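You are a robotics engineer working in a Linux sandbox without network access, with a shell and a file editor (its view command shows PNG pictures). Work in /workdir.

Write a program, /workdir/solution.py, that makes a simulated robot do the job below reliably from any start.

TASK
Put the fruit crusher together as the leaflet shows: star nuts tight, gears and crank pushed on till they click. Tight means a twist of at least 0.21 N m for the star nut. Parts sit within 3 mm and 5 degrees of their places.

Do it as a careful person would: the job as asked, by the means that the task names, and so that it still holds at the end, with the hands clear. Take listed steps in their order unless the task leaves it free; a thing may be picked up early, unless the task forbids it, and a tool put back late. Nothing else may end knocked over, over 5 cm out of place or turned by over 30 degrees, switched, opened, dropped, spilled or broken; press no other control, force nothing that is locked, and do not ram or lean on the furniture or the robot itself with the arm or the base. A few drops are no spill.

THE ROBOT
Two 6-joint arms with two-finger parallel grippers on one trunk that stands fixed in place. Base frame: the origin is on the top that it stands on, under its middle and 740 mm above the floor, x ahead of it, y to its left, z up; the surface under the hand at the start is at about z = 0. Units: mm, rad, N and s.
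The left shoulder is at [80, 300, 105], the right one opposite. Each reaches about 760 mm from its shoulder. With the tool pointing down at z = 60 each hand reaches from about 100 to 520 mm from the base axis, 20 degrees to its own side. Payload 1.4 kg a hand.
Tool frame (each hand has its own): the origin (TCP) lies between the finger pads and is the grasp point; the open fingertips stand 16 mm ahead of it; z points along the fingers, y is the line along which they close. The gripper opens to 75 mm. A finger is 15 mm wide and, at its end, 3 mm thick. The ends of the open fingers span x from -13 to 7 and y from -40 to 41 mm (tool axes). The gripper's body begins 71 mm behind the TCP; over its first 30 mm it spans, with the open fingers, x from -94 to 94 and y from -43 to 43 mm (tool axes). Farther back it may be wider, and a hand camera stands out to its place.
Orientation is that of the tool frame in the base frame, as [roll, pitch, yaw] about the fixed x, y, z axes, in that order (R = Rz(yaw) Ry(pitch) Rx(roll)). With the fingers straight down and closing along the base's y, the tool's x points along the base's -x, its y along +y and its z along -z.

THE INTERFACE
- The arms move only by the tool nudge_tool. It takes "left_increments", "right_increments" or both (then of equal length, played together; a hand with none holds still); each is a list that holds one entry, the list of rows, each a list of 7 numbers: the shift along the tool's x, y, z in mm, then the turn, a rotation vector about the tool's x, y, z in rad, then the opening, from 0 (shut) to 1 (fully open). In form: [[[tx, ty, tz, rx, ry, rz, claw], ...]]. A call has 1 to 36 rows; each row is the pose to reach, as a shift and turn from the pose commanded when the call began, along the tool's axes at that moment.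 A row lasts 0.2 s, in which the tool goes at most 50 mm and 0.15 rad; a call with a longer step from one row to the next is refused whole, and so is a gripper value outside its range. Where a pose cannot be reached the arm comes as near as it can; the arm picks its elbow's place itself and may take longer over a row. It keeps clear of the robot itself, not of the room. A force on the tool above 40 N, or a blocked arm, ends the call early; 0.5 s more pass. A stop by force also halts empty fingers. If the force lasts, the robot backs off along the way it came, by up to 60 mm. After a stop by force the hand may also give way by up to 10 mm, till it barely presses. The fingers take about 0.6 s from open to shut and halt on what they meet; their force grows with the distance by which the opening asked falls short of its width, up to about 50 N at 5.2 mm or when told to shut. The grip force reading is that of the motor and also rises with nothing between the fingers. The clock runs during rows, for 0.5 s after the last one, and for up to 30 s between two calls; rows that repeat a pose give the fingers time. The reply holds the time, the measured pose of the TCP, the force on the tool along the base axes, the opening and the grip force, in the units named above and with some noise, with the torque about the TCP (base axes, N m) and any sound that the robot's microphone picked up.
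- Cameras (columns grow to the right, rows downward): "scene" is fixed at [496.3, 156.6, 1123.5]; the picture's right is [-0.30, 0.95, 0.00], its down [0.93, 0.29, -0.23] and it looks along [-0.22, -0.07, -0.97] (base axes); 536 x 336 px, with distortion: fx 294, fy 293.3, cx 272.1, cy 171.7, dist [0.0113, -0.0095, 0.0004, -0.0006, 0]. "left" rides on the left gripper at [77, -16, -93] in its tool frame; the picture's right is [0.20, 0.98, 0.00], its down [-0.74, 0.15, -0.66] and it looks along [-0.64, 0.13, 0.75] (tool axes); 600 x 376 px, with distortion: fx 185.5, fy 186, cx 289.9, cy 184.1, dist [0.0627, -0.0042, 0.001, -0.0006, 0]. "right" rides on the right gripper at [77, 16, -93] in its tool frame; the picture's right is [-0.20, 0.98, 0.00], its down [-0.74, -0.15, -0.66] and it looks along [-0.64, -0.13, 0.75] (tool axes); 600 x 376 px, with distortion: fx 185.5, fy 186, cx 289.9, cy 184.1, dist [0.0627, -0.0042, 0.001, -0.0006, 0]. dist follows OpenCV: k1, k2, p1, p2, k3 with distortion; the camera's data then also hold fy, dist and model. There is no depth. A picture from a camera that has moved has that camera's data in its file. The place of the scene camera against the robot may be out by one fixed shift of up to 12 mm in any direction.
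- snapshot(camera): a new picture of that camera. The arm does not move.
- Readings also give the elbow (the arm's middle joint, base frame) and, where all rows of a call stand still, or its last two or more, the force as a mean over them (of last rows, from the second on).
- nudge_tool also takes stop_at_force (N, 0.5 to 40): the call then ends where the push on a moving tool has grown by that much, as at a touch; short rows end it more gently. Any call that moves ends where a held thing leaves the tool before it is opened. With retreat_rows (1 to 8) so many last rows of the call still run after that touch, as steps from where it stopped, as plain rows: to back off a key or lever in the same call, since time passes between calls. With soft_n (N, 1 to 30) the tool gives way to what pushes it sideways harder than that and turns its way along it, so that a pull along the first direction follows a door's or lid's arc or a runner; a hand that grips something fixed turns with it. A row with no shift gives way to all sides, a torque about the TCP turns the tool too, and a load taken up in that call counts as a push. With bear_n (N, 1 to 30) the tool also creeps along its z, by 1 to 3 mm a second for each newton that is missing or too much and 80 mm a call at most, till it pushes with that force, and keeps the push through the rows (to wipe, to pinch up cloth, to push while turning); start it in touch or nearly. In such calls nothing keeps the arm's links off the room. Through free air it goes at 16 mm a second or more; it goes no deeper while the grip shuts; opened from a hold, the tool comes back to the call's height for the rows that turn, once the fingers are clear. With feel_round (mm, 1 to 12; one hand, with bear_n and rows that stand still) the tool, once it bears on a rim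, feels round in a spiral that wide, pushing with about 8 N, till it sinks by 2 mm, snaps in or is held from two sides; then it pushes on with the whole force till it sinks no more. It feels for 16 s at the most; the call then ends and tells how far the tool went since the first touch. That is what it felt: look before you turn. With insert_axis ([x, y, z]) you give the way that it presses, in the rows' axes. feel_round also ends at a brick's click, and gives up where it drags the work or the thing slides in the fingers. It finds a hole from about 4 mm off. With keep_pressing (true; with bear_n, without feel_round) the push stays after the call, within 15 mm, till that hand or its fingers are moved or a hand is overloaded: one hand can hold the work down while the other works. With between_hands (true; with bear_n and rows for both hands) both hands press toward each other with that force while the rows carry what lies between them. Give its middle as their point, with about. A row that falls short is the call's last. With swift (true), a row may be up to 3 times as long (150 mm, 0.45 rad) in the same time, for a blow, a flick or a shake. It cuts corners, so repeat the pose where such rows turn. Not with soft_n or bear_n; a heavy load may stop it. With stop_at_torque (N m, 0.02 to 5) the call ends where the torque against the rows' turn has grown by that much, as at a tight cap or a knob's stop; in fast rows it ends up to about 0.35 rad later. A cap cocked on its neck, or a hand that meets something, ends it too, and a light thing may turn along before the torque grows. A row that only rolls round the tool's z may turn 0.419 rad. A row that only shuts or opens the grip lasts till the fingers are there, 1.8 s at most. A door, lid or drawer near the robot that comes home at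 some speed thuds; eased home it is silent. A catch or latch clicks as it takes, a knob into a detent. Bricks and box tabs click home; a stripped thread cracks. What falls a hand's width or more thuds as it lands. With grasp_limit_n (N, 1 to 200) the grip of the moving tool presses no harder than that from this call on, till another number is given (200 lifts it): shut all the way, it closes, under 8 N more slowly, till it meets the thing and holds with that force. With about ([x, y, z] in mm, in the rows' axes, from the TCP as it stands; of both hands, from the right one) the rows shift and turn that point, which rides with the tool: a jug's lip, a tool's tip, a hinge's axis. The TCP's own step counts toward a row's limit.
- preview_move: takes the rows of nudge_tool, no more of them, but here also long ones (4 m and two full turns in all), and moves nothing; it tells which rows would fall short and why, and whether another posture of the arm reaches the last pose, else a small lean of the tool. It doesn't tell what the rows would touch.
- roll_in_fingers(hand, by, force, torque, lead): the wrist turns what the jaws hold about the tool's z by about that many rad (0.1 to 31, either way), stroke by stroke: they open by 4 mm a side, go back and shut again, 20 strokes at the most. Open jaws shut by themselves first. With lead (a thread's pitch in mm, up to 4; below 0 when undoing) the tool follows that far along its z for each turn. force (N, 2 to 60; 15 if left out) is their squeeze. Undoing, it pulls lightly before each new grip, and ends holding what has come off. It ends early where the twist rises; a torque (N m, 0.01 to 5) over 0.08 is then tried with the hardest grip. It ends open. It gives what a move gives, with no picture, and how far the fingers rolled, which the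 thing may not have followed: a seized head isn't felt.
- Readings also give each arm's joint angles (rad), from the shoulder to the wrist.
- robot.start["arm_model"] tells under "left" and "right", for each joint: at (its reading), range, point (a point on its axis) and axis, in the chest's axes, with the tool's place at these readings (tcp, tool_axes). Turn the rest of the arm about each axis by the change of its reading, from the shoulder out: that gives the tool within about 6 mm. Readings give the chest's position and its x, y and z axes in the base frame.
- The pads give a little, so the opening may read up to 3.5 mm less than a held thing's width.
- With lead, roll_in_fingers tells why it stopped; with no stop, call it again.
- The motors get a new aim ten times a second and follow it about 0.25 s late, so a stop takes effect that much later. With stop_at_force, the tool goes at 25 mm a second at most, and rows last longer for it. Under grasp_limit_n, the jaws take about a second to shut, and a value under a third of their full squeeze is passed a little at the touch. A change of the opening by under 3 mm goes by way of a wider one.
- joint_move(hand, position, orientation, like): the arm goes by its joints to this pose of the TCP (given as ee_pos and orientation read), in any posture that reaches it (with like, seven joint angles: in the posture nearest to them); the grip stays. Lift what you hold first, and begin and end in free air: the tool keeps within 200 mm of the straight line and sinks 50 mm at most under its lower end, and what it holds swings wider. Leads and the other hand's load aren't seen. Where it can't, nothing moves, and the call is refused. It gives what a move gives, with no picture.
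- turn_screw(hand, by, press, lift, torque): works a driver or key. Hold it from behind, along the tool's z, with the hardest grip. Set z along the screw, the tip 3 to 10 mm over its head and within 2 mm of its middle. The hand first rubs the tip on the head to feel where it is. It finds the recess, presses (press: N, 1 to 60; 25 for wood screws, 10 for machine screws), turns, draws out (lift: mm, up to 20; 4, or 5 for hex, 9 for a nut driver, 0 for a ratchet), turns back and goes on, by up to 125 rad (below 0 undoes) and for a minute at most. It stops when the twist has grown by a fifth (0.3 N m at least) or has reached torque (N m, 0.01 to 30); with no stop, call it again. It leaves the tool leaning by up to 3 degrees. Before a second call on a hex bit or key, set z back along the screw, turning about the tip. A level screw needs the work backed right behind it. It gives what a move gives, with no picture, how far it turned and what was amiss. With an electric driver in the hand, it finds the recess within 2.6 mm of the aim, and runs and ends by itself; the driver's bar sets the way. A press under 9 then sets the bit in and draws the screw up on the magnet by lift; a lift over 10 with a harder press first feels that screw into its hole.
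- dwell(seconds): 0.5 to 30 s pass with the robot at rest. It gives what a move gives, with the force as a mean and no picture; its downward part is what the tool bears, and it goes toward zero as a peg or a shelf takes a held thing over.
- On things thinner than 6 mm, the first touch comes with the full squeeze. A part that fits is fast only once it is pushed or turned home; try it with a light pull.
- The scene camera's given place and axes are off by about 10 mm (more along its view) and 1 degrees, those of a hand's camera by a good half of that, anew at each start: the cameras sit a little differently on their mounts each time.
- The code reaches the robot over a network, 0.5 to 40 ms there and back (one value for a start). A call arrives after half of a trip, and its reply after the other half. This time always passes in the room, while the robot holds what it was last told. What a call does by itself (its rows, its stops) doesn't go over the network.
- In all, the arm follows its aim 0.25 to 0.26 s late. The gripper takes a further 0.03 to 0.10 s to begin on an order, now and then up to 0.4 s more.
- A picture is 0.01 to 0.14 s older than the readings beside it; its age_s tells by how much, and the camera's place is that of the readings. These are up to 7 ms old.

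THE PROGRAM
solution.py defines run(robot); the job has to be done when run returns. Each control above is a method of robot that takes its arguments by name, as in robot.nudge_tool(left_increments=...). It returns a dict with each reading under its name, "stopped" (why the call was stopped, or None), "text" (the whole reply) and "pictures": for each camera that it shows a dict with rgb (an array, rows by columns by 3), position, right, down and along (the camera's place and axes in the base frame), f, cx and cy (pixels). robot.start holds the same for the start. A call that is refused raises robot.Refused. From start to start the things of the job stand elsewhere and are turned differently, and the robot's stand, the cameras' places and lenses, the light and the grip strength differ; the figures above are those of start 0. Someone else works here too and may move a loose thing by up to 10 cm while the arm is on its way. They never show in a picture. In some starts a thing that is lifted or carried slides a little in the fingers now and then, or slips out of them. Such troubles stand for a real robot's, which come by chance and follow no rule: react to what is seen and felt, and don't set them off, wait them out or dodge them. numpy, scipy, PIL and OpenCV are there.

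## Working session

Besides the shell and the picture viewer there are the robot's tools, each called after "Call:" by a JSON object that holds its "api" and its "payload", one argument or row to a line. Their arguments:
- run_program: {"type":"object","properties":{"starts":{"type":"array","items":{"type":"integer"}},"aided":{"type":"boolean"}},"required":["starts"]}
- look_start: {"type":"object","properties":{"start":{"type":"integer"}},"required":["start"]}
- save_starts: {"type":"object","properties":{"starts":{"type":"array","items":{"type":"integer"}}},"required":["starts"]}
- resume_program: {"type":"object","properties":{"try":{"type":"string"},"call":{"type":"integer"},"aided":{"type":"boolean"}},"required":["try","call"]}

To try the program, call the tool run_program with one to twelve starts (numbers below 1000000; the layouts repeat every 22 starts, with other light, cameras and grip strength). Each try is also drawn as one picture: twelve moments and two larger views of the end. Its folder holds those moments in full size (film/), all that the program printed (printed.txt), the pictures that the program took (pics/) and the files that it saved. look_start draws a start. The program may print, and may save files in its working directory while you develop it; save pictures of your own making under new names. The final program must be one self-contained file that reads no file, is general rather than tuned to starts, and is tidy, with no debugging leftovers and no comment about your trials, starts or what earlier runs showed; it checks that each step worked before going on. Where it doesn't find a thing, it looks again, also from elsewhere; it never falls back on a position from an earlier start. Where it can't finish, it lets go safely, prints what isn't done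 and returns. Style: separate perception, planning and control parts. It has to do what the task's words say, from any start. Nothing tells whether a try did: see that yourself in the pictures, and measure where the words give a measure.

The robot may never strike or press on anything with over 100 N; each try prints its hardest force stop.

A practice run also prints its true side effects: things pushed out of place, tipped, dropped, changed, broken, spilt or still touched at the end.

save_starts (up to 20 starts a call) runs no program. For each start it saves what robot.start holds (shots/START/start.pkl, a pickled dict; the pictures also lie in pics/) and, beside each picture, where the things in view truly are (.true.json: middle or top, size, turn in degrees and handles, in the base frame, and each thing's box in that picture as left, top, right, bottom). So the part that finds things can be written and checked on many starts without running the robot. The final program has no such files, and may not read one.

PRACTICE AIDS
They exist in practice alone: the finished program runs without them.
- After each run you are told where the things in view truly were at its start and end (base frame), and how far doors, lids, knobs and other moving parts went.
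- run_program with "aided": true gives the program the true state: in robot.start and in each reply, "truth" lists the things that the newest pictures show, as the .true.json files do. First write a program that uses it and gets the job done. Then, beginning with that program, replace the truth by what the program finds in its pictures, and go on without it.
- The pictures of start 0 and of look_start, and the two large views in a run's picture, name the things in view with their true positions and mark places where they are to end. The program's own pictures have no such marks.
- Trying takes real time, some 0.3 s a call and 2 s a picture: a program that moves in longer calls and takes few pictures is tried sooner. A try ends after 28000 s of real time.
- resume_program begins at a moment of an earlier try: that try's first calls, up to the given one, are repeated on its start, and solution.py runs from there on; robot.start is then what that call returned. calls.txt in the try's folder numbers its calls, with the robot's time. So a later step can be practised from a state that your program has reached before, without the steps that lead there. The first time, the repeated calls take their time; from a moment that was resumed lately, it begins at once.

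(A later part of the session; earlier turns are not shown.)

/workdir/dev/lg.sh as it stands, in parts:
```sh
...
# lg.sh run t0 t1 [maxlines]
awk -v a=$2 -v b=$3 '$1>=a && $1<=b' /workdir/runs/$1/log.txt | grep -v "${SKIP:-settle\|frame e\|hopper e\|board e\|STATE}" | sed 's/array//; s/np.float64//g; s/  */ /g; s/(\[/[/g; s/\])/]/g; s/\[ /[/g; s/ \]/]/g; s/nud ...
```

Call:
{"api": "run_program", "payload": {
  "starts": [7,12,15,17,19,26,30,32,24,25,38,27],
  "aided": true
}}

```text
start 7: the program ran to its end; ended at 1076 s after 497 calls; force stops 0; side effects: none; picture: runs/023_start7/film.png
truly, at the start (base frame, mm): pulp dish middle [190.0, -192.0, 30.0], turned 90.0 degrees; bearing middle [353.0, -217.0, 29.0], turned -41.0 degrees; bearing middle [481.0, -344.0, 29.0], turned -15.0 degrees; bearing middle [472.0, -2.0, 29.0], turned 101.0 degrees; bearing middle [518.0, 203.0, 17.0], turned -118.0 degrees; long-shafted roller middle [214.0, 209.0, 32.0], turned 0.0 degrees; short-shafted roller middle [299.0, 200.0, 32.0], turned 0.0 degrees; hopper middle [292.0, -383.0, 46.0], turned -155.0 degrees; white gear middle [138.0, 217.0, 10.0], turned -132.0 degrees; black gear middle [493.0, -67.0, 22.0], turned 129.0 degrees; crank middle [434.0, 294.0, 38.0], turned 103.0 degrees; star nut middle [432.0, 436.0, 24.0], turned 98.0 degrees; star nut middle [373.0, 275.0, 24.0], turned -62.0 degrees; crusher board middle [330.0, 20.0, 13.0], turned 90.0 degrees; crusher frame middle [290.0, 10.0, 70.0], turned 90.0 degrees; pink straining cloth middle [399.0, 729.0, 13.0], its own corners [[316.0, 848.0, 1.0], [301.0, 629.0, 2.0], [470.0, 603.0, 2.0], [475.0, 837.0, 1.0]], 37% lying open
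truly, at the end (base frame, mm): bearing middle [268.0, 66.0, 99.0], turned 90.0 degrees; bearing middle [312.0, -46.0, 99.0], turned -90.0 degrees; bearing middle [312.0, 66.0, 99.0], turned -90.0 degrees; long-shafted roller middle [312.0, 28.0, 95.0], turned 0.0 degrees; short-shafted roller middle [267.0, 18.0, 95.0], turned 0.0 degrees; hopper middle [291.0, 11.0, 151.0], turned -90.0 degrees; white gear middle [311.0, 86.0, 95.0], turned -180.0 degrees; black gear middle [267.0, 86.0, 95.0], turned 0.0 degrees; crank middle [311.0, 132.0, 67.0], turned -33.0 degrees; star nut middle [385.0, 10.0, 131.0], turned 47.0 degrees; star nut middle [195.0, 10.0, 131.0], turned 139.0 degrees; pink straining cloth middle [399.0, 729.0, 13.0], its own corners [[316.0, 848.0, 1.0], [301.0, 629.0, 2.0], [470.0, 603.0, 2.0], [475.0, 837.0, 1.0]], 37% lying open; crusher frame middle [290.0, 10.0, 70.0], turned 90.0 degrees
survey 128s pics 20 cpu 64 unknown []
The fruit crusher is put together.
clock 1076 cpu 165 {'calls': 497, 'pics': 124}

start 12: the program ran to its end; ended at 395 s after 202 calls; force stops 0; side effects: none; picture: runs/023_start12/film.png
truly, at the start (base frame, mm): pulp dish middle [250.0, -140.0, 30.0], turned 90.0 degrees; bearing middle [485.0, -236.0, 29.0], turned -3.0 degrees; bearing middle [494.0, -93.0, 29.0], turned -154.0 degrees; bearing middle [484.0, -308.0, 29.0], turned 105.0 degrees; bearing middle [135.0, 35.0, 17.0], turned 61.0 degrees; long-shafted roller middle [214.0, 209.0, 32.0], turned 0.0 degrees; short-shafted roller middle [299.0, 200.0, 32.0], turned 0.0 degrees; hopper middle [258.0, -324.0, 46.0], turned 103.0 degrees; white gear middle [461.0, 14.0, 22.0], turned -137.0 degrees; black gear middle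 [472.0, 281.0, 22.0], turned 71.0 degrees; crank middle [450.0, 139.0, 38.0], turned -53.0 degrees; star nut middle [229.0, 430.0, 24.0], turned -179.0 degrees; star nut middle [132.0, 170.0, 12.0], turned -108.0 degrees; crusher board middle [330.0, 20.0, 13.0], turned 90.0 degrees; crusher frame middle [290.0, 10.0, 70.0], turned 90.0 degrees; pink straining cloth middle [399.0, 729.0, 13.0], its own corners [[316.0, 848.0, 1.0], [301.0, 629.0, 2.0], [470.0, 603.0, 2.0], [475.0, 837.0, 1.0]], 37% lying open
truly, at the end (base frame, mm): pulp dish middle [292.0, 10.0, 38.0], turned 90.0 degrees; bearing middle [269.0, 65.0, 99.0], turned -90.0 degrees; bearing middle [314.0, -47.0, 99.0], turned -90.0 degrees; bearing middle [314.0, 65.0, 99.0], turned 90.0 degrees; bearing middle [135.0, 35.0, 17.0], turned 61.0 degrees; long-shafted roller middle [215.0, 209.0, 32.0], turned 0.0 degrees; short-shafted roller middle [300.0, 199.0, 32.0], turned 0.0 degrees; hopper middle [259.0, -324.0, 46.0], turned 103.0 degrees; white gear middle [462.0, 14.0, 22.0], turned -137.0 degrees; black gear middle [472.0, 281.0, 22.0], turned 71.0 degrees; crank middle [451.0, 139.0, 38.0], turned -53.0 degrees; star nut middle [229.0, 430.0, 24.0], turned -179.0 degrees; star nut middle [132.0, 170.0, 12.0], turned -108.0 degrees; pink straining cloth middle [399.0, 729.0, 13.0], its own corners [[316.0, 848.0, 1.0], [301.0, 629.0, 2.0], [470.0, 603.0, 2.0], [475.0, 837.0, 1.0]], 37% lying open
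survey 140s pics 22 cpu 71 unknown []
the left hand does not get round the bearing
the left hand does not get round the bearing
the left hand does not get round the bearing
the left hand does not get round the bearing
GAVE UP 4 bearing
Not done: bearing, white roller, black roller, hopper, star nut, star nut, white gear, black gear, crank
clock 395 cpu 102 {'calls': 202, 'pics': 59}

start 15: the program ran to its end; ended at 1330 s after 667 calls; force stops 0; side effects: none; picture: runs/023_start15/film.png
truly, at the start (base frame, mm): pulp dish middle [317.0, -144.0, 30.0], turned -79.0 degrees; bearing middle [519.0, -72.0, 17.0], turned 56.0 degrees; bearing middle [483.0, -284.0, 29.0], turned -18.0 degrees; bearing middle [514.0, -204.0, 17.0], turned -70.0 degrees; bearing middle [455.0, 45.0, 29.0], turned -121.0 degrees; long-shafted roller middle [214.0, 209.0, 32.0], turned 0.0 degrees; short-shafted roller middle [299.0, 199.0, 32.0], turned 0.0 degrees; hopper middle [296.0, -352.0, 46.0], turned 22.0 degrees; white gear middle [386.0, 162.0, 22.0], turned 135.0 degrees; black gear middle [486.0, 223.0, 22.0], turned -154.0 degrees; crank middle [206.0, 472.0, 17.0], turned 14.0 degrees; star nut middle [333.0, 415.0, 24.0], turned 38.0 degrees; star nut middle [471.0, 334.0, 24.0], turned -179.0 degrees; crusher board middle [330.0, 20.0, 13.0], turned 90.0 degrees; crusher frame middle [290.0, 10.0, 70.0], turned 90.0 degrees; pink straining cloth middle [399.0, 729.0, 13.0], its own corners [[316.0, 848.0, 1.0], [301.0, 629.0, 2.0], [470.0, 603.0, 2.0], [475.0, 837.0, 1.0]], 37% lying open
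truly, at the end (base frame, mm): bearing middle [268.0, 66.0, 99.0], turned -90.0 degrees; bearing middle [312.0, 66.0, 99.0], turned -90.0 degrees; long-shafted roller middle [311.0, 28.0, 95.0], turned 0.0 degrees; short-shafted roller middle [267.0, 18.0, 95.0], turned 0.0 degrees; hopper middle [291.0, 11.0, 151.0], turned 90.0 degrees; white gear middle [311.0, 86.0, 95.0], turned 180.0 degrees; black gear middle [268.0, 86.0, 95.0], turned 0.0 degrees; crank middle [312.0, 132.0, 67.0], turned -38.0 degrees; star nut middle [195.0, 10.0, 131.0], turned -163.0 degrees; star nut middle [385.0, 10.0, 131.0], turned 145.0 degrees; pink straining cloth middle [399.0, 729.0, 13.0], its own corners [[316.0, 848.0, 1.0], [301.0, 629.0, 2.0], [470.0, 603.0, 2.0], [475.0, 837.0, 1.0]], 37% lying open; crusher frame middle [290.0, 10.0, 70.0], turned 90.0 degrees
survey 138s pics 21 cpu 65 unknown []
the right hand does not get round the bearing
it found no way there; nothing moved
The fruit crusher is put together.
clock 1330 cpu 175 {'calls': 666, 'pics': 146}

start 17: the program ran to its end; ended at 1490 s after 723 calls; force stops 0; side effects: none; picture: runs/023_start17/film.png
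truly, at the start (base frame, mm): pulp dish middle [329.0, -133.0, 30.0], turned 85.0 degrees; bearing middle [472.0, -82.0, 29.0], turned -170.0 degrees; bearing middle [202.0, -171.0, 29.0], turned -121.0 degrees; bearing middle [480.0, -292.0, 29.0], turned 64.0 degrees; bearing middle [525.0, -232.0, 9.0], turned -169.0 degrees; long-shafted roller middle [214.0, 209.0, 32.0], turned 0.0 degrees; short-shafted roller middle [299.0, 200.0, 32.0], turned 0.0 degrees; hopper middle [271.0, -350.0, 46.0], turned 132.0 degrees; white gear middle [511.0, 125.0, 17.0], turned 9.0 degrees; black gear middle [447.0, 100.0, 22.0], turned -107.0 degrees; crank middle [434.0, 189.0, 38.0], turned 168.0 degrees; star nut middle [386.0, 270.0, 24.0], turned 159.0 degrees; crusher board middle [330.0, 20.0, 13.0], turned 90.0 degrees; crusher frame middle [290.0, 10.0, 70.0], turned 90.0 degrees; pink straining cloth middle [399.0, 729.0, 13.0], its own corners [[316.0, 848.0, 1.0], [301.0, 629.0, 2.0], [470.0, 603.0, 2.0], [475.0, 837.0, 1.0]], 37% lying open
truly, at the end (base frame, mm): pulp dish middle [291.0, 7.0, 38.0], turned 91.0 degrees; bearing middle [312.0, 66.0, 99.0], turned -90.0 degrees; bearing middle [268.0, 66.0, 99.0], turned 90.0 degrees; long-shafted roller middle [311.0, 28.0, 95.0], turned 0.0 degrees; short-shafted roller middle [267.0, 18.0, 95.0], turned 0.0 degrees; hopper middle [291.0, 11.0, 151.0], turned -90.0 degrees; white gear middle [311.0, 86.0, 95.0], turned 180.0 degrees; black gear middle [267.0, 86.0, 95.0], turned -180.0 degrees; crank middle [312.0, 132.0, 67.0], turned -1.0 degrees; star nut middle [195.0, 10.0, 131.0], turned 145.0 degrees; star nut middle [385.0, 10.0, 131.0], turned -173.0 degrees; crusher frame middle [290.0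, 10.0, 70.0], turned 90.0 degrees
survey 83s pics 18 cpu 63 unknown []
the pulp dish does not sit right
the right hand does not get round the bearing
the right hand does not get round the bearing
the white roller does not sit right
The fruit crusher is put together.
clock 1490 cpu 206 {'calls': 723, 'pics': 175}

start 19: the program ran to its end; ended at 1316 s after 636 calls; force stops 0; side effects: none; picture: runs/023_start19/film.png
truly, at the start (base frame, mm): pulp dish middle [193.0, -141.0, 30.0], turned 77.0 degrees; bearing middle [349.0, -128.0, 29.0], turned 40.0 degrees; bearing middle [458.0, -159.0, 29.0], turned -51.0 degrees; bearing middle [398.0, -123.0, 29.0], turned 120.0 degrees; bearing middle [533.0, 208.0, 9.0], turned 63.0 degrees; long-shafted roller middle [214.0, 209.0, 32.0], turned 0.0 degrees; short-shafted roller middle [299.0, 200.0, 32.0], turned 0.0 degrees; hopper middle [247.0, -383.0, 46.0], turned 6.0 degrees; white gear middle [459.0, 295.0, 22.0], turned -3.0 degrees; black gear middle [494.0, 401.0, 22.0], turned -100.0 degrees; crank middle [140.0, 213.0, 26.0], turned 65.0 degrees; star nut middle [377.0, 435.0, 24.0], turned 87.0 degrees; star nut middle [358.0, 250.0, 24.0], turned -76.0 degrees; crusher board middle [330.0, 20.0, 13.0], turned 90.0 degrees; crusher frame middle [290.0, 10.0, 70.0], turned 90.0 degrees; pink straining cloth middle [399.0, 729.0, 13.0], its own corners [[316.0, 848.0, 1.0], [301.0, 629.0, 2.0], [470.0, 603.0, 2.0], [475.0, 837.0, 1.0]], 37% lying open
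truly, at the end (base frame, mm): bearing middle [268.0, 66.0, 99.0], turned -90.0 degrees; bearing middle [312.0, 66.0, 99.0], turned 90.0 degrees; long-shafted roller middle [311.0, 28.0, 95.0], turned 0.0 degrees; short-shafted roller middle [268.0, 19.0, 95.0], turned 0.0 degrees; hopper middle [291.0, 10.0, 151.0], turned 90.0 degrees; white gear middle [311.0, 86.0, 95.0], turned 0.0 degrees; black gear middle [268.0, 86.0, 95.0], turned 0.0 degrees; crank middle [311.0, 132.0, 67.0], turned -176.0 degrees; star nut middle [385.0, 10.0, 131.0], turned -31.0 degrees; star nut middle [195.0, 10.0, 131.0], turned 146.0 degrees; pink straining cloth middle [399.0, 729.0, 13.0], its own corners [[316.0, 848.0, 1.0], [301.0, 629.0, 2.0], [470.0, 603.0, 2.0], [475.0, 837.0, 1.0]], 37% lying open
survey 133s pics 20 cpu 85 unknown []
The fruit crusher is put together.
clock 1316 cpu 212 {'calls': 636, 'pics': 144}

start 26: the program ran to its end; ended at 2602 s after 1171 calls; force stops 1, the hardest at 40 N; side effects: none; picture: runs/023_start26/film.png
truly, at the start (base frame, mm): pulp dish middle [250.0, -190.0, 30.0], turned 90.0 degrees; bearing middle [375.0, -239.0, 29.0], turned -13.0 degrees; bearing middle [513.0, -183.0, 17.0], turned 0.0 degrees; bearing middle [454.0, -82.0, 29.0], turned 179.0 degrees; bearing middle [136.0, -13.0, 17.0], turned 113.0 degrees; long-shafted roller middle [214.0, 159.0, 32.0], turned 0.0 degrees; short-shafted roller middle [299.0, 150.0, 32.0], turned 0.0 degrees; hopper middle [347.0, -436.0, 46.0], turned -154.0 degrees; white gear middle [502.0, 95.0, 19.0], turned -42.0 degrees; black gear middle [356.0, 350.0, 22.0], turned -59.0 degrees; crank middle [473.0, 310.0, 38.0], turned 140.0 degrees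; star nut middle [379.0, 121.0, 24.0], turned 69.0 degrees; star nut middle [363.0, 279.0, 24.0], turned 49.0 degrees; crusher frame middle [290.0, -40.0, 70.0], turned 90.0 degrees; crusher board middle [330.0, -30.0, 13.0], turned 90.0 degrees; pink straining cloth middle [399.0, 679.0, 13.0], its own corners [[316.0, 798.0, 1.0], [301.0, 579.0, 2.0], [470.0, 553.0, 2.0], [475.0, 787.0, 1.0]], 37% lying open
truly, at the end (base frame, mm): pulp dish middle [270.0, -28.0, 38.0], turned 72.0 degrees; bearing middle [273.0, -90.0, 99.0], turned 72.0 degrees; bearing middle [308.0, 17.0, 99.0], turned 72.0 degrees; long-shafted roller middle [297.0, -18.0, 95.0], turned 162.0 degrees; short-shafted roller middle [251.0, -13.0, 95.0], turned -18.0 degrees; hopper middle [270.0, -30.0, 151.0], turned -108.0 degrees; white gear middle [241.0, 365.0, 22.0], turned 9.0 degrees; black gear middle [356.0, 350.0, 22.0], turned -59.0 degrees; crank middle [473.0, 310.0, 38.0], turned 140.0 degrees; star nut middle [179.0, 0.0, 131.0], turned -5.0 degrees; star nut middle [360.0, -59.0, 139.0], turned 84.0 degrees; crusher frame middle [269.0, -30.0, 70.0], turned 72.0 degrees; crusher board middle [330.0, -30.0, 13.0], turned 90.0 degrees; pink straining cloth middle [399.0, 679.0, 13.0], its own corners [[316.0, 798.0, 1.0], [301.0, 579.0, 2.0], [470.0, 553.0, 2.0], [475.0, 787.0, 1.0]], 37% lying open
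survey 132s pics 19 cpu 60 unknown []
the left arm was stopped while it pressed
the star nut lies 5 mm and 30 degrees from where it did
the fingers closed to 0 mm on the star nut
the right hand does not get round the star nut
the fingers closed to 0 mm on the star nut
the fingers closed to 0 mm on the star nut
GAVE UP 9 star nut
the frame is not where it was
the frame is nowhere to be seen
the frame is nowhere to be seen
the frame is nowhere to be seen
GAVE UP 10 white gear
the frame is nowhere to be seen
the frame is nowhere to be seen
the frame is nowhere to be seen
the frame is nowhere to be seen
GAVE UP 11 black gear
the frame is nowhere to be seen
main:3290 > run:3108 > persist:3268 > persist:3090 > advance:3245 > advance:3057 > find_frame:2988 > find_again:2973 > search:2966 > look_further:3278 > look_further:2959 > look_from:2950 > go:2443 > travel:2351 > glide:2340 > play:2303 > call:3132 SystemError time cap
clock 2602 cpu 374 {'calls': 1171, 'pics': 331}

start 30: the program ran to its end; ended at 1117 s after 533 calls; force stops 0; side effects: none; picture: runs/023_start30/film.png
truly, at the start (base frame, mm): pulp dish middle [250.0, -140.0, 30.0], turned 90.0 degrees; bearing middle [511.0, -234.0, 17.0], turned -153.0 degrees; bearing middle [432.0, 34.0, 29.0], turned -42.0 degrees; bearing middle [525.0, -306.0, 17.0], turned -5.0 degrees; bearing middle [473.0, -315.0, 29.0], turned 145.0 degrees; long-shafted roller middle [214.0, 209.0, 32.0], turned 0.0 degrees; short-shafted roller middle [299.0, 200.0, 32.0], turned 0.0 degrees; hopper middle [265.0, -321.0, 46.0], turned 76.0 degrees; white gear middle [420.0, 245.0, 22.0], turned -125.0 degrees; black gear middle [492.0, 275.0, 22.0], turned -64.0 degrees; crank middle [405.0,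 322.0, 38.0], turned -9.0 degrees; star nut middle [295.0, 401.0, 24.0], turned -44.0 degrees; star nut middle [205.0, 430.0, 24.0], turned -154.0 degrees; crusher board middle [330.0, 20.0, 13.0], turned 90.0 degrees; crusher frame middle [290.0, 10.0, 70.0], turned 90.0 degrees; pink straining cloth middle [399.0, 729.0, 13.0], its own corners [[316.0, 848.0, 1.0], [301.0, 629.0, 2.0], [470.0, 603.0, 2.0], [475.0, 837.0, 1.0]], 37% lying open
truly, at the end (base frame, mm): bearing middle [268.0, 65.0, 99.0], turned -90.0 degrees; bearing middle [312.0, 65.0, 99.0], turned 90.0 degrees; long-shafted roller middle [313.0, 27.0, 95.0], turned 0.0 degrees; short-shafted roller middle [268.0, 18.0, 95.0], turned 0.0 degrees; hopper middle [291.0, 11.0, 151.0], turned 90.0 degrees; white gear middle [313.0, 85.0, 95.0], turned 0.0 degrees; black gear middle [268.0, 86.0, 95.0], turned 0.0 degrees; crank middle [313.0, 131.0, 67.0], turned -2.0 degrees; star nut middle [385.0, 10.0, 131.0], turned -72.0 degrees; star nut middle [195.0, 10.0, 131.0], turned -33.0 degrees; pink straining cloth middle [399.0, 729.0, 13.0], its own corners [[316.0, 848.0, 1.0], [301.0, 629.0, 2.0], [470.0, 603.0, 2.0], [475.0, 837.0, 1.0]], 37% lying open; crusher frame middle [290.0, 10.0, 70.0], turned 90.0 degrees
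survey 126s pics 19 cpu 62 unknown []
The fruit crusher is put together.
clock 1117 cpu 146 {'calls': 533, 'pics': 125}

start 32: the program ran to its end; ended at 354 s after 170 calls; force stops 0; side effects: none; picture: runs/023_start32/film.png
truly, at the start (base frame, mm): pulp dish middle [199.0, -206.0, 30.0], turned -86.0 degrees; bearing middle [490.0, -413.0, 29.0], turned 11.0 degrees; bearing middle [282.0, -438.0, 29.0], turned -86.0 degrees; bearing middle [404.0, -436.0, 29.0], turned 164.0 degrees; bearing middle [515.0, -342.0, 17.0], turned 130.0 degrees; long-shafted roller middle [214.0, 159.0, 32.0], turned 0.0 degrees; short-shafted roller middle [299.0, 150.0, 32.0], turned 0.0 degrees; hopper middle [280.0, -340.0, 46.0], turned 90.0 degrees; white gear middle [502.0, 141.0, 20.0], turned 173.0 degrees; black gear middle [462.0, -4.0, 22.0], turned 117.0 degrees; crank middle [192.0, 303.0, 38.0], turned 140.0 degrees; star nut middle [314.0, 369.0, 24.0], turned -95.0 degrees; star nut middle [249.0, 412.0, 12.0], turned 102.0 degrees; crusher frame middle [290.0, -40.0, 70.0], turned 90.0 degrees; crusher board middle [330.0, -30.0, 13.0], turned 90.0 degrees; pink straining cloth middle [399.0, 679.0, 13.0], its own corners [[316.0, 798.0, 1.0], [301.0, 579.0, 2.0], [470.0, 553.0, 2.0], [475.0, 787.0, 1.0]], 37% lying open
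truly, at the end (base frame, mm): pulp dish middle [290.0, -39.0, 38.0], turned -91.0 degrees; bearing middle [312.0, 16.0, 99.0], turned 91.0 degrees; bearing middle [282.0, -438.0, 29.0], turned -86.0 degrees; bearing middle [268.0, 16.0, 99.0], turned -90.0 degrees; bearing middle [515.0, -342.0, 17.0], turned 130.0 degrees; long-shafted roller middle [214.0, 159.0, 32.0], turned 0.0 degrees; short-shafted roller middle [299.0, 150.0, 32.0], turned 0.0 degrees; hopper middle [280.0, -340.0, 46.0], turned 90.0 degrees; white gear middle [502.0, 141.0, 20.0], turned 173.0 degrees; black gear middle [462.0, -4.0, 22.0], turned 117.0 degrees; crank middle [192.0, 303.0, 38.0], turned 140.0 degrees; star nut middle [314.0, 369.0, 24.0], turned -95.0 degrees; star nut middle [249.0, 412.0, 12.0], turned 102.0 degrees; crusher frame middle [290.0, -40.0, 70.0], turned 90.0 degrees; crusher board middle [330.0, -30.0, 13.0], turned 90.0 degrees; fruit crusher leaflet middle [-194.0, -21.0, 233.0], turned 91.0 degrees
survey 141s pics 20 cpu 60 unknown []
the bearing lies 0 mm and 26 degrees from where it did
no free way for the left arm
no free way for the left arm
no free way for the left arm
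no free way for the left arm
GAVE UP 3 bearing
no free way for the left arm
no free way for the left arm
no free way for the left arm
no free way for the left arm
Not done: bearing, bearing, white roller, black roller, hopper, star nut, star nut, white gear, black gear, crank
clock 354 cpu 101 {'calls': 170, 'pics': 47}

start 24: the program ran to its end; ended at 1239 s after 577 calls; force stops 0; side effects: none; picture: runs/023_start24/film.png
truly, at the start (base frame, mm): pulp dish middle [250.0, -40.0, 30.0], turned 90.0 degrees; bearing middle [525.0, 55.0, 9.0], turned -83.0 degrees; bearing middle [468.0, -293.0, 29.0], turned 92.0 degrees; bearing middle [469.0, -133.0, 29.0], turned 162.0 degrees; bearing middle [149.0, 2.0, 17.0], turned 162.0 degrees; long-shafted roller middle [214.0, 309.0, 32.0], turned 0.0 degrees; short-shafted roller middle [299.0, 300.0, 32.0], turned 0.0 degrees; hopper middle [264.0, -275.0, 46.0], turned -121.0 degrees; white gear middle [375.0, -48.0, 22.0], turned 53.0 degrees; black gear middle [501.0, 210.0, 20.0], turned -117.0 degrees; crank middle [467.0, 448.0, 43.0], turned 152.0 degrees; star nut middle [357.0, 468.0, 24.0], turned 48.0 degrees; star nut middle [132.0, 511.0, 12.0], turned 166.0 degrees; crusher board middle [330.0, 120.0, 13.0], turned 90.0 degrees; crusher frame middle [290.0, 110.0, 70.0], turned 90.0 degrees
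truly, at the end (base frame, mm): long-shafted roller middle [313.0, 130.0, 95.0], turned 180.0 degrees; short-shafted roller middle [268.0, 121.0, 95.0], turned 0.0 degrees; hopper middle [290.0, 112.0, 151.0], turned -90.0 degrees; white gear middle [261.0, 367.0, 22.0], turned 120.0 degrees; black gear middle [502.0, 210.0, 20.0], turned -118.0 degrees; crank middle [467.0, 448.0, 43.0], turned 152.0 degrees; star nut middle [385.0, 110.0, 131.0], turned 7.0 degrees; star nut middle [195.0, 110.0, 131.0], turned -107.0 degrees; crusher frame middle [290.0, 110.0, 70.0], turned 90.0 degrees; crusher board middle [330.0, 120.0, 13.0], turned 90.0 degrees
survey 162s pics 23 cpu 78 unknown []
the bearing lies 3 mm and 15 degrees from where it did
the bearing lies 6 mm and 1 degrees from where it did
the right hand does not get round the bearing
the left hand does not get round the bearing
no free way for the left arm
no free way for the left arm
no free way for the left arm
no free way for the left arm
GAVE UP 10 white gear
no free way for the left arm
no free way for the left arm
no free way for the left arm
no free way for the left arm
no free way for the left arm
Not done: white gear, black gear, crank
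clock 1239 cpu 272 {'calls': 577, 'pics': 138}

start 25: the program ran to its end; ended at 1225 s after 617 calls; force stops 0; side effects: none; picture: runs/023_start25/film.png
truly, at the start (base frame, mm): pulp dish middle [250.0, -90.0, 30.0], turned 90.0 degrees; bearing middle [478.0, -103.0, 29.0], turned -9.0 degrees; bearing middle [481.0, -314.0, 29.0], turned -135.0 degrees; bearing middle [147.0, -28.0, 9.0], turned -105.0 degrees; bearing middle [471.0, 183.0, 29.0], turned 90.0 degrees; long-shafted roller middle [214.0, 259.0, 32.0], turned 0.0 degrees; short-shafted roller middle [299.0, 250.0, 32.0], turned 0.0 degrees; hopper middle [304.0, -298.0, 46.0], turned 174.0 degrees; white gear middle [460.0, 84.0, 22.0], turned -61.0 degrees; black gear middle [399.0, 320.0, 22.0], turned 33.0 degrees; crank middle [407.0, 172.0, 38.0], turned -18.0 degrees; star nut middle [371.0, 451.0, 24.0], turned -32.0 degrees; star nut middle [216.0, 576.0, 12.0], turned 108.0 degrees; crusher board middle [330.0, 70.0, 13.0], turned 90.0 degrees; crusher frame middle [290.0, 60.0, 70.0], turned 90.0 degrees
truly, at the end (base frame, mm): pulp dish middle [291.0, 59.0, 38.0], turned 92.0 degrees; bearing middle [268.0, 115.0, 99.0], turned -90.0 degrees; bearing middle [313.0, 115.0, 99.0], turned 89.0 degrees; long-shafted roller middle [313.0, 77.0, 95.0], turned 179.0 degrees; short-shafted roller middle [267.0, 68.0, 95.0], turned 0.0 degrees; hopper middle [291.0, 61.0, 151.0], turned -90.0 degrees; white gear middle [313.0, 135.0, 95.0], turned 179.0 degrees; black gear middle [268.0, 135.0, 95.0], turned 180.0 degrees; crank middle [311.0, 181.0, 67.0], turned 179.0 degrees; star nut middle [195.0, 59.0, 131.0], turned -160.0 degrees; star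 nut middle [299.0, 464.0, 27.0], turned 25.0 degrees; crusher frame middle [290.0, 59.0, 70.0], turned 90.0 degrees; crusher board middle [330.0, 70.0, 13.0], turned 90.0 degrees
survey 147s pics 21 cpu 64 unknown []
the left hand does not get round the bearing
the star nut is not where it was
the left hand does not get round the star nut
the left hand does not get round the star nut
the left hand does not get round the star nut
GAVE UP 9 star nut
the crank lies 20 mm and 22 degrees from where it did
Not done: star nut
clock 1225 cpu 227 {'calls': 617, 'pics': 146}

start 38: the program ran to its end; ended at 669 s after 312 calls; force stops 0; side effects: none; picture: runs/023_start38/film.png
truly, at the start (base frame, mm): pulp dish middle [290.0, -220.0, 30.0], turned 150.0 degrees; bearing middle [519.0, -207.0, 17.0], turned -61.0 degrees; bearing middle [442.0, -107.0, 29.0], turned 45.0 degrees; bearing middle [519.0, -77.0, 9.0], turned -61.0 degrees; bearing middle [479.0, -375.0, 29.0], turned -120.0 degrees; long-shafted roller middle [214.0, 159.0, 32.0], turned 0.0 degrees; short-shafted roller middle [299.0, 150.0, 32.0], turned 0.0 degrees; hopper middle [328.0, -435.0, 46.0], turned -82.0 degrees; white gear middle [359.0, 359.0, 22.0], turned 159.0 degrees; black gear middle [509.0, 233.0, 17.0], turned 37.0 degrees; crank middle [290.0, 321.0, 38.0], turned 73.0 degrees; star nut middle [477.0, 59.0, 24.0], turned 44.0 degrees; star nut middle [375.0, 208.0, 24.0], turned 135.0 degrees; crusher frame middle [290.0, -40.0, 70.0], turned 90.0 degrees; crusher board middle [330.0, -30.0, 13.0], turned 90.0 degrees; pink straining cloth middle [399.0, 679.0, 13.0], its own corners [[316.0, 798.0, 1.0], [301.0, 579.0, 2.0], [470.0, 553.0, 2.0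], [475.0, 787.0, 1.0]], 37% lying open
truly, at the end (base frame, mm): pulp dish middle [291.0, -37.0, 38.0], turned -90.0 degrees; bearing middle [312.0, 16.0, 99.0], turned -89.0 degrees; bearing middle [312.0, -96.0, 99.0], turned -90.0 degrees; bearing middle [519.0, -77.0, 9.0], turned -61.0 degrees; bearing middle [268.0, 16.0, 99.0], turned -90.0 degrees; long-shafted roller middle [214.0, 159.0, 32.0], turned 0.0 degrees; short-shafted roller middle [299.0, 150.0, 32.0], turned 0.0 degrees; hopper middle [328.0, -435.0, 46.0], turned -82.0 degrees; white gear middle [359.0, 359.0, 22.0], turned 159.0 degrees; black gear middle [509.0, 233.0, 17.0], turned 38.0 degrees; crank middle [290.0, 321.0, 38.0], turned 73.0 degrees; star nut middle [477.0, 59.0, 24.0], turned 44.0 degrees; star nut middle [375.0, 208.0, 24.0], turned 135.0 degrees; pink straining cloth middle [399.0, 679.0, 13.0], its own corners [[316.0, 798.0, 1.0], [301.0, 579.0, 2.0], [470.0, 553.0, 2.0], [475.0, 787.0, 1.0]], 37% lying open; crusher frame middle [290.0, -40.0, 70.0], turned 90.0 degrees
survey 146s pics 22 cpu 66 unknown []
the right hand does not get round the bearing
the right hand does not get round the bearing
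the right hand does not get round the bearing
the right hand does not get round the bearing
GAVE UP 4 bearing
Not done: bearing, white roller, black roller, hopper, star nut, star nut, white gear, black gear, crank
clock 669 cpu 172 {'calls': 312, 'pics': 80}

start 27: the program ran to its end; ended at 1417 s after 660 calls; force stops 0; side effects: none; picture: runs/023_start27/film.png
truly, at the start (base frame, mm): pulp dish middle [250.0, -140.0, 30.0], turned 90.0 degrees; bearing middle [458.0, -20.0, 29.0], turned -25.0 degrees; bearing middle [491.0, -373.0, 29.0], turned -24.0 degrees; bearing middle [483.0, -163.0, 29.0], turned -105.0 degrees; bearing middle [410.0, -163.0, 29.0], turned -175.0 degrees; long-shafted roller middle [214.0, 209.0, 32.0], turned 0.0 degrees; short-shafted roller middle [299.0, 199.0, 32.0], turned 0.0 degrees; hopper middle [301.0, -384.0, 46.0], turned -11.0 degrees; white gear middle [502.0, 149.0, 20.0], turned -66.0 degrees; black gear middle [515.0, 317.0, 16.0], turned 102.0 degrees; crank middle [364.0, 204.0, 38.0], turned 73.0 degrees; star nut middle [474.0, 259.0, 24.0], turned 80.0 degrees; star nut middle [228.0, 422.0, 24.0], turned 73.0 degrees; crusher board middle [330.0, 20.0, 13.0], turned 90.0 degrees; crusher frame middle [290.0, 10.0, 70.0], turned 90.0 degrees; pink straining cloth middle [399.0, 729.0, 13.0], its own corners [[316.0, 848.0, 1.0], [301.0, 629.0, 2.0], [470.0, 603.0, 2.0], [475.0, 837.0, 1.0]], 37% lying open
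truly, at the end (base frame, mm): bearing middle [268.0, 66.0, 99.0], turned -90.0 degrees; bearing middle [312.0, 66.0, 99.0], turned -90.0 degrees; long-shafted roller middle [312.0, 28.0, 95.0], turned -180.0 degrees; short-shafted roller middle [268.0, 18.0, 95.0], turned 0.0 degrees; hopper middle [291.0, 11.0, 151.0], turned 90.0 degrees; white gear middle [312.0, 86.0, 95.0], turned 0.0 degrees; black gear middle [268.0, 86.0, 95.0], turned 180.0 degrees; crank middle [311.0, 132.0, 67.0], turned -177.0 degrees; star nut middle [195.0, 10.0, 131.0], turned 82.0 degrees; star nut middle [385.0, 10.0, 131.0], turned 128.0 degrees; pink straining cloth middle [399.0, 729.0, 13.0], its own corners [[316.0, 848.0, 1.0], [301.0, 629.0, 2.0], [470.0, 603.0, 2.0], [475.0, 837.0, 1.0]], 37% lying open
survey 154s pics 21 cpu 65 unknown []
the star nut is not where it was
The fruit crusher is put together.
clock 1417 cpu 167 {'calls': 660, 'pics': 138}
```

```bash
cd /workdir/dev; for s in 7 12 15 17 19 26 30 32 24 25 38 27; do echo "-- $s"; grep -a " measure \| nudge at\|NUDGE\|DONE 0" ../runs/023_start$s/log.txt | sed 's/array//; s/np.float64//g; s/  */ /g' | cut -c1-150; done
```

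```text
-- 7
 200.2 measure at [ 1.2 -0.3 7. ] [-0.1 -0.1 0.6] (([ 1., 0., 26.]), 90.0, 0) [([290.0, 10.0], 90.0)]
 200.2 DONE 0 pulp dish [ 1.2 -0.3 0. -0.1 -0.1 0.6] (([ 1., 0., 26.]), 90.0, 0) [([290.0, 10.0], 90.0)]
-- 12
 201.2 measure at [0.2 0.8 6.9] [ 0. -0.2 -0.3] (([ 0., 0., 26.]), 90.0, 0) [([290.0, 10.0], 90.0)]
 201.2 DONE 0 pulp dish [ 0.2 0.8 -0.1 0. -0.2 -0.3] (([ 0., 0., 26.]), 90.0, 0) [([290.0, 10.0], 90.0)]
-- 15
 198.7 measure at [-0.8 -1.6 6.8] [ 0.2 -0.2 -0.8] (([-1., -2., 26.]), -91.0, 0) [([290.0, 10.0], 90.0)]
 198.7 NUDGE left [0. 1. 0.] z [ 0. 0. -1.] x [0. 1. 0.] cpu70
 217.0 nudge at [-0.8 -1.6 6.8] [ 0.2 -0.2 -0.8] (([-1., -2., 26.]), -91.0, 0) [([290.0, 10.0], 90.0)]
 230.2 measure at [-0.9 -1.6 6.7] [ 0.2 -0.3 -0.8] (([ 0., -2., 26.]), -91.0, 0) [([290.0, 10.0], 90.0)]
 230.2 NUDGE left [0. 1. 0.] z [ 0. 0. -1.] x [0. 1. 0.] cpu72
 254.7 nudge at [-0.9 -1.6 6.7] [ 0.2 -0.3 -0.8] (([ 0., -2., 26.]), -91.0, 0) [([290.0, 10.0], 90.0)]
 267.9 measure at [-0.8 -1.6 6.6] [ 0.2 -0.3 -0.8] (([ 0., -2., 26.]), -91.0, 0) [([290.0, 10.0], 90.0)]
 267.9 NUDGE left [0. 1. 0.] z [ 0. 0. -1.] x [0. 1. 0.] cpu75
 291.7 nudge at [-0.8 -1.6 6.6] [ 0.2 -0.3 -0.8] (([ 0., -2., 26.]), -91.0, 0) [([290.0, 10.0], 90.0)]
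 304.9 measure at [-0.8 -1.6 6.5] [ 0.3 -0.3 -0.8] (([ 0., -2., 26.]), -91.0, 0) [([290.0, 10.0], 90.0)]
 304.9 NUDGE left [0. 1. 0.] z [ 0. 0. -1.] x [0. 1. 0.] cpu77
 329.0 nudge at [-0.8 -1.6 6.5] [ 0.3 -0.3 -0.9] (([ 0., -2., 26.]), -91.0, 0) [([290.0, 10.0], 90.0)]
 342.1 measure at [-0.9 -1.6 6.4] [ 0.3 -0.3 -0.8] (([ 0., -2., 26.]), -91.0, 0) [([290.0, 10.0], 90.0)]
 342.1 DONE 0 pulp dish [-0.9 -1.6 -0.6 0.3 -0.3 -0.8] (([ 0., -2., 26.]), -91.0, 0) [([290.0, 10.0], 90.0)]
-- 17
 172.9 measure at [-4.8 -2.5 6.7] [-0.2 -0.2 0.1] (([-5., -3., 26.]), 90.0, 0) [([290.0, 10.0], 90.0)]
 172.9 NUDGE right [ 1. 0. -0.] z [ 0.2 0.3 -0.9] x [ 0.1 -0.9 -0.3] cpu72
 193.0 nudge at [-0.3 -2.5 6.7] [-0.2 -0.2 0.1] (([-5., -3., 26.]), 90.0, 0) [([290.0, 10.0], 90.0)]
 205.6 measure at [ 1. -2.8 6.7] [-0.2 -0.4 0.9] (([ 1., -3., 26.]), 91.0, 0) [([290.0, 10.0], 90.0)]
 205.6 NUDGE left [-0. 1. 0.] z [-0. 0. -1.] x [-0. 1. 0.] cpu74
 223.1 nudge at [ 1. -2.8 6.7] [-0.2 -0.4 0.9] (([ 1., -3., 26.]), 91.0, 0) [([290.0, 10.0], 90.0)]
 235.7 measure at [ 1. -2.8 6.7] [-0.2 -0.5 0.9] (([ 1., -3., 26.]), 91.0, 0) [([290.0, 10.0], 90.0)]
 235.7 NUDGE left [-0. 1. 0.] z [-0. 0. -1.] x [-0. 1. 0.] cpu76
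 259.6 nudge at [ 1. -2.8 6.7] [-0.2 -0.5 0.9] (([ 1., -3., 26.]), 91.0, 0) [([290.0, 10.0], 90.0)]
 272.2 measure at [ 1. -2.8 6.7] [-0.2 -0.5 0.9] (([ 1., -3., 26.]), 91.0, 0) [([290.0, 10.0], 90.0)]
 272.2 NUDGE left [-0. 1. 0.] z [-0. 0. -1.] x [-0. 1. 0.] cpu79
 296.5 nudge at [ 1. -2.8 6.7] [-0.2 -0.5 0.9] (([ 1., -3., 26.]), 91.0, 0) [([290.0, 10.0], 90.0)]
 309.1 measure at [ 1. -2.8 6.7] [-0.2 -0.6 0.9] (([ 1., -3., 26.]), 91.0, 0) [([290.0, 10.0], 90.0)]
 320.9 measure at [ 1. -2.8 6.7] [-0.2 -0.6 0.9] (([ 1., -3., 26.]), 91.0, 0) [([290.0, 10.0], 90.0)]
 320.9 NUDGE left [-0. 1. 0.] z [-0. 0. -1.] x [-0. 1. 0.] cpu82
 338.2 nudge at [ 1. -2.8 6.7] [-0.2 -0.6 0.9] (([ 1., -3., 26.]), 91.0, 0) [([290.0, 10.0], 90.0)]
 350.8 measure at [ 1. -2.8 6.7] [-0.2 -0.7 0.9] (([ 1., -3., 26.]), 91.0, 0) [([290.0, 10.0], 90.0)]
 350.8 NUDGE left [-0. 1. 0.] z [-0. 0. -1.] x [-0. 1. 0.] cpu84
 374.9 nudge at [ 1. -2.8 6.7] [-0.2 -0.7 0.9] (([ 1., -3., 26.]), 91.0, 0) [([290.0, 10.0], 90.0)]
 387.6 measure at [ 1. -2.8 6.7] [-0.2 -0.7 0.9] (([ 1., -3., 26.]), 91.0, 0) [([290.0, 10.0], 90.0)]
 387.6 NUDGE left [-0. 1. 0.] z [-0. 0. -1.] x [-0. 1. 0.] cpu87
 411.6 nudge at [ 1. -2.8 6.7] [-0.2 -0.7 0.9] (([ 1., -3., 26.]), 91.0, 0) [([290.0, 10.0], 90.0)]
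 424.4 measure at [ 1. -2.8 6.7] [-0.2 -0.7 0.9] (([ 1., -3., 26.]), 91.0, 0) [([290.0, 10.0], 90.0)]
 424.4 NUDGE left [-0. 1. 0.] z [-0. 0. -1.] x [-0. 1. 0.] cpu89
 448.4 nudge at [ 1. -2.8 6.7] [-0.2 -0.7 0.9] (([ 1., -3., 26.]), 91.0, 0) [([290.0, 10.0], 90.0)]
 461.1 measure at [ 1. -2.8 6.7] [-0.2 -0.7 0.9] (([ 1., -3., 26.]), 91.0, 0) [([290.0, 10.0], 90.0)]
 461.1 DONE 0 pulp dish [-1. 2.8 -0.3 -0.2 -0.7 0.9] (([ 1., -3., 26.]), 91.0, 0) [([290.0, 10.0], 90.0)]
-- 19
 192.2 measure at [-4.7 -1.7 6.6] [-0.4 -0. -0. ] (([-4., -2., 26.]), 90.0, 0) [([290.0, 10.0], 90.0)]
 192.2 NUDGE right [ 1. 0. -0.] z [ 0.2 0.4 -0.9] x [ 0.1 -0.9 -0.3] cpu94
 211.2 nudge at [-0.3 -1.7 6.6] [-0.4 -0. -0. ] (([-4., -2., 26.]), 90.0, 0) [([290.0, 10.0], 90.0)]
 227.7 measure at [ 1.6 -1.4 6.7] [-0.3 -0.1 0.3] (([ 2., -2., 26.]), 90.0, 0) [([290.0, 10.0], 90.0)]
 227.7 NUDGE left [-1. -0. 0.] z [-0. -0. -1.] x [-1. 0.2 -0. ] cpu96
 245.2 nudge at [ 0.3 -1.4 6.7] [-0.3 -0.1 0.3] (([ 2., -2., 26.]), 90.0, 0) [([290.0, 10.0], 90.0)]
 256.8 measure at [-1.8 -1.5 6.4] [-0.5 0. 0.2] (([-1., -2., 26.]), 90.0, 0) [([290.0, 10.0], 90.0)]
 256.8 NUDGE right [ 1. 0. -0.] z [ 0.2 0.4 -0.9] x [ 0.1 -0.9 -0.3] cpu99
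 276.5 nudge at [-0.3 -1.5 6.4] [-0.5 -0. 0.2] (([-1., -2., 26.]), 90.0, 0) [([290.0, 10.0], 90.0)]
 293.0 measure at [ 0.6 -1.2 6.5] [-0.4 0. 0.7] (([ 1., -2., 26.]), 91.0, 0) [([290.0, 10.0], 90.0)]
 293.0 DONE 0 pulp dish [-0.6 1.2 -0.5 -0.4 0. 0.7] (([ 1., -2., 26.]), 91.0, 0) [([290.0, 10.0], 90.0)]
-- 26
 199.0 measure at [-5.7 1.4 6.7] [ 0.1 -0.2 0.2] (([-5., 1., 26.]), 90.0, 0) [([290.0, -40.0], 90.0)]
 199.0 NUDGE left [ 1. -0. 0.] z [ 0.2 -0.3 -0.9] x [ 0.1 0.9 -0.3] cpu73
 223.5 nudge at [-0.3 1.4 6.8] [ 0.1 -0.2 0.2] (([-5., 1., 26.]), 90.0, 0) [([290.0, -40.0], 90.0)]
 237.3 measure at [-0.1 1.7 6.6] [-0. -0.2 -0.2] (([ 0., 2., 26.]), 90.0, 0) [([290.0, -40.0], 90.0)]
 237.3 NUDGE right [-0. -1. -0.] z [ 0. 0. -1.] x [-0. -1. -0.] cpu75
 255.9 nudge at [-0.1 1.7 6.6] [-0. -0.2 -0.2] (([ 0., 2., 26.]), 90.0, 0) [([290.0, -40.0], 90.0)]
 269.6 measure at [-0.1 1.7 6.4] [ 0.1 -0.3 -0.2] (([ 0., 2., 26.]), 90.0, 0) [([290.0, -40.0], 90.0)]
 269.6 NUDGE right [-0. -1. -0.] z [ 0. 0. -1.] x [-0. -1. -0.] cpu77
 293.3 nudge at [-0.1 1.7 6.4] [ 0.1 -0.3 -0.2] (([ 0., 2., 26.]), 90.0, 0) [([290.0, -40.0], 90.0)]
 307.1 measure at [-0.1 1.7 6.4] [ 0. -0.3 -0.2] (([ 0., 2., 26.]), 90.0, 0) [([290.0, -40.0], 90.0)]
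 307.1 NUDGE right [-0. -1. -0.] z [ 0. 0. -1.] x [-0. -1. -0.] cpu80
 330.6 nudge at [-0.1 1.7 6.4] [ 0. -0.3 -0.2] (([ 0., 2., 26.]), 90.0, 0) [([290.0, -40.0], 90.0)]
 344.4 measure at [-0.1 1.7 6.4] [ 0. -0.4 -0.2] (([ 0., 2., 26.]), 90.0, 0) [([290.0, -40.0], 90.0)]
 344.4 DONE 0 pulp dish [-0.1 1.7 -0.6 0. -0.4 -0.2] (([ 0., 2., 26.]), 90.0, 0) [([290.0, -40.0], 90.0)]
-- 30
 193.9 measure at [-2. -0.1 6.7] [-0.2 0.1 1.5] (([-2., 0., 26.]), 91.0, 0) [([290.0, 10.0], 90.0)]
 193.9 NUDGE left [ 1. 0. -0.] z [ 0.2 -0.3 -0.9] x [ 0. 0.9 -0.3] cpu68
 212.7 nudge at [-0.3 -0.1 6.7] [-0.2 0.1 1.5] (([-2., 0., 26.]), 91.0, 0) [([290.0, 10.0], 90.0)]
 228.4 measure at [1.4 0.1 6.7] [-0.1 0.1 1.3] (([ 1., 0., 26.]), 91.0, 0) [([290.0, 10.0], 90.0)]
 228.4 DONE 0 pulp dish [-1.4 -0.1 -0.3 -0.1 0.1 1.3] (([ 1., 0., 26.]), 91.0, 0) [([290.0, 10.0], 90.0)]
-- 32
 198.8 measure at [3.1 1.2 6.8] [ 0.4 -0.4 -1. ] (([ 3., 1., 26.]), -91.0, 0) [([290.0, -40.0], 90.0)]
 198.8 NUDGE left [-1. 0. -0.] z [ 0. -0. -1.] x [-1. 0.3 -0. ] cpu65
 216.4 nudge at [0.3 1.2 6.8] [ 0.4 -0.4 -1. ] (([ 3., 1., 26.]), -91.0, 0) [([290.0, -40.0], 90.0)]
 227.8 measure at [-0.7 1.2 6.6] [ 0.4 -0.4 -0.9] (([ 0., 1., 26.]), -91.0, 0) [([290.0, -40.0], 90.0)]
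 227.8 DONE 0 pulp dish [-0.7 1.2 -0.4 0.4 -0.4 -0.9] (([ 0., 1., 26.]), -91.0, 0) [([290.0, -40.0], 90.0)]
-- 24
 232.3 measure at [-0.3 1.8 6.8] [-0.4 -0.1 0.4] (([ 0., 2., 26.]), 91.0, 0) [([290.0, 110.0], 90.0)]
 232.3 NUDGE left [ 0. -1. -0.] z [ 0.2 -0.3 -0.9] x [-0.9 -0.3 -0.1] cpu90
 251.0 nudge at [-0.3 0.3 6.8] [-0.4 -0.1 0.4] (([ 0., 2., 26.]), 91.0, 0) [([290.0, 110.0], 90.0)]
 263.4 measure at [-0.1 -1.2 6.6] [-0.5 -0. 0.1] (([ 0., -1., 26.]), 90.0, 0) [([290.0, 110.0], 90.0)]
 263.4 DONE 0 pulp dish [ 0.1 1.2 -0.4 -0.5 -0. 0.1] (([ 0., -1., 26.]), 90.0, 0) [([290.0, 110.0], 90.0)]
-- 25
 212.5 measure at [-1.5 -0.3 6.8] [ 0.1 -0.2 1. ] (([-1., 0., 26.]), 91.0, 0) [([290.0, 60.0], 90.0)]
 212.5 NUDGE left [ 1. 0. -0.] z [ 0.2 -0.3 -0.9] x [ 0. 0.9 -0.3] cpu70
 232.9 nudge at [-0.3 -0.3 6.8] [ 0.1 -0.2 1. ] (([-1., 0., 26.]), 91.0, 0) [([290.0, 60.0], 90.0)]
 245.9 measure at [ 0.4 -0.1 6.7] [ 0.2 -0.2 1.5] (([ 1., 0., 26.]), 92.0, 0) [([290.0, 60.0], 90.0)]
 245.9 DONE 0 pulp dish [-0.4 0.1 -0.3 0.2 -0.2 1.5] (([ 1., 0., 26.]), 92.0, 0) [([290.0, 60.0], 90.0)]
-- 38
 206.5 measure at [1.2 2.5 6.9] [-0.2 0.1 -0.1] (([ 1., 3., 26.]), -90.0, 0) [([290.0, -40.0], 90.0)]
 206.5 NUDGE right [ 0. -1. 0.] z [-0. -0. -1.] x [ 0. -1. 0.] cpu74
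 230.2 nudge at [1.2 2.5 6.9] [-0.2 0.1 -0.1] (([ 1., 3., 26.]), -90.0, 0) [([290.0, -40.0], 90.0)]
 246.4 measure at [1.2 2.4 6.8] [-0.2 0.2 -0.2] (([ 1., 3., 26.]), -90.0, 0) [([290.0, -40.0], 90.0)]
 246.4 NUDGE right [ 0. -1. 0.] z [-0. -0. -1.] x [ 0. -1. 0.] cpu76
 269.9 nudge at [1.2 2.4 6.8] [-0.2 0.2 -0.2] (([ 1., 3., 26.]), -90.0, 0) [([290.0, -40.0], 90.0)]
 286.2 measure at [1.2 2.5 6.8] [-0.1 0.3 -0.2] (([ 1., 3., 26.]), -90.0, 0) [([290.0, -40.0], 90.0)]
 286.2 NUDGE right [ 0. -1. 0.] z [-0. -0. -1.] x [ 0. -1. 0.] cpu79
 309.9 nudge at [1.2 2.5 6.9] [-0.1 0.3 -0.2] (([ 1., 3., 26.]), -90.0, 0) [([290.0, -40.0], 90.0)]
 326.2 measure at [1.2 2.5 6.8] [-0.1 0.4 -0.2] (([ 1., 3., 26.]), -90.0, 0) [([290.0, -40.0], 90.0)]
 326.2 NUDGE right [ 0. -1. 0.] z [-0. -0. -1.] x [ 0. -1. 0.] cpu81
 349.4 nudge at [1.2 2.5 6.8] [-0.1 0.4 -0.2] (([ 1., 3., 26.]), -90.0, 0) [([290.0, -40.0], 90.0)]
 365.6 measure at [1.1 2.5 6.8] [-0.1 0.5 -0.2] (([ 1., 3., 26.]), -90.0, 0) [([290.0, -40.0], 90.0)]
 365.6 DONE 0 pulp dish [ 1.1 2.5 -0.2 -0.1 0.5 -0.2] (([ 1., 3., 26.]), -90.0, 0) [([290.0, -40.0], 90.0)]
-- 27
 219.6 measure at [-1.6 -0.9 6.8] [-0.4 0.2 0.8] (([-1., -1., 26.]), 91.0, 0) [([290.0, 10.0], 90.0)]
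 219.6 NUDGE left [1. 0. 0.] z [ 0.2 -0.3 -0.9] x [ 0. 0.9 -0.3] cpu74
 241.3 nudge at [-0.3 -0.8 6.8] [-0.4 0.2 0.8] (([-1., -1., 26.]), 91.0, 0) [([290.0, 10.0], 90.0)]
 254.2 measure at [ 0.8 -0.7 6.7] [-0.5 0.3 1.2] (([ 1., -1., 26.]), 91.0, 0) [([290.0, 10.0], 90.0)]
 254.2 DONE 0 pulp dish [-0.8 0.7 -0.3 -0.5 0.3 1.2] (([ 1., -1., 26.]), 91.0, 0) [([290.0, 10.0], 90.0)]
```

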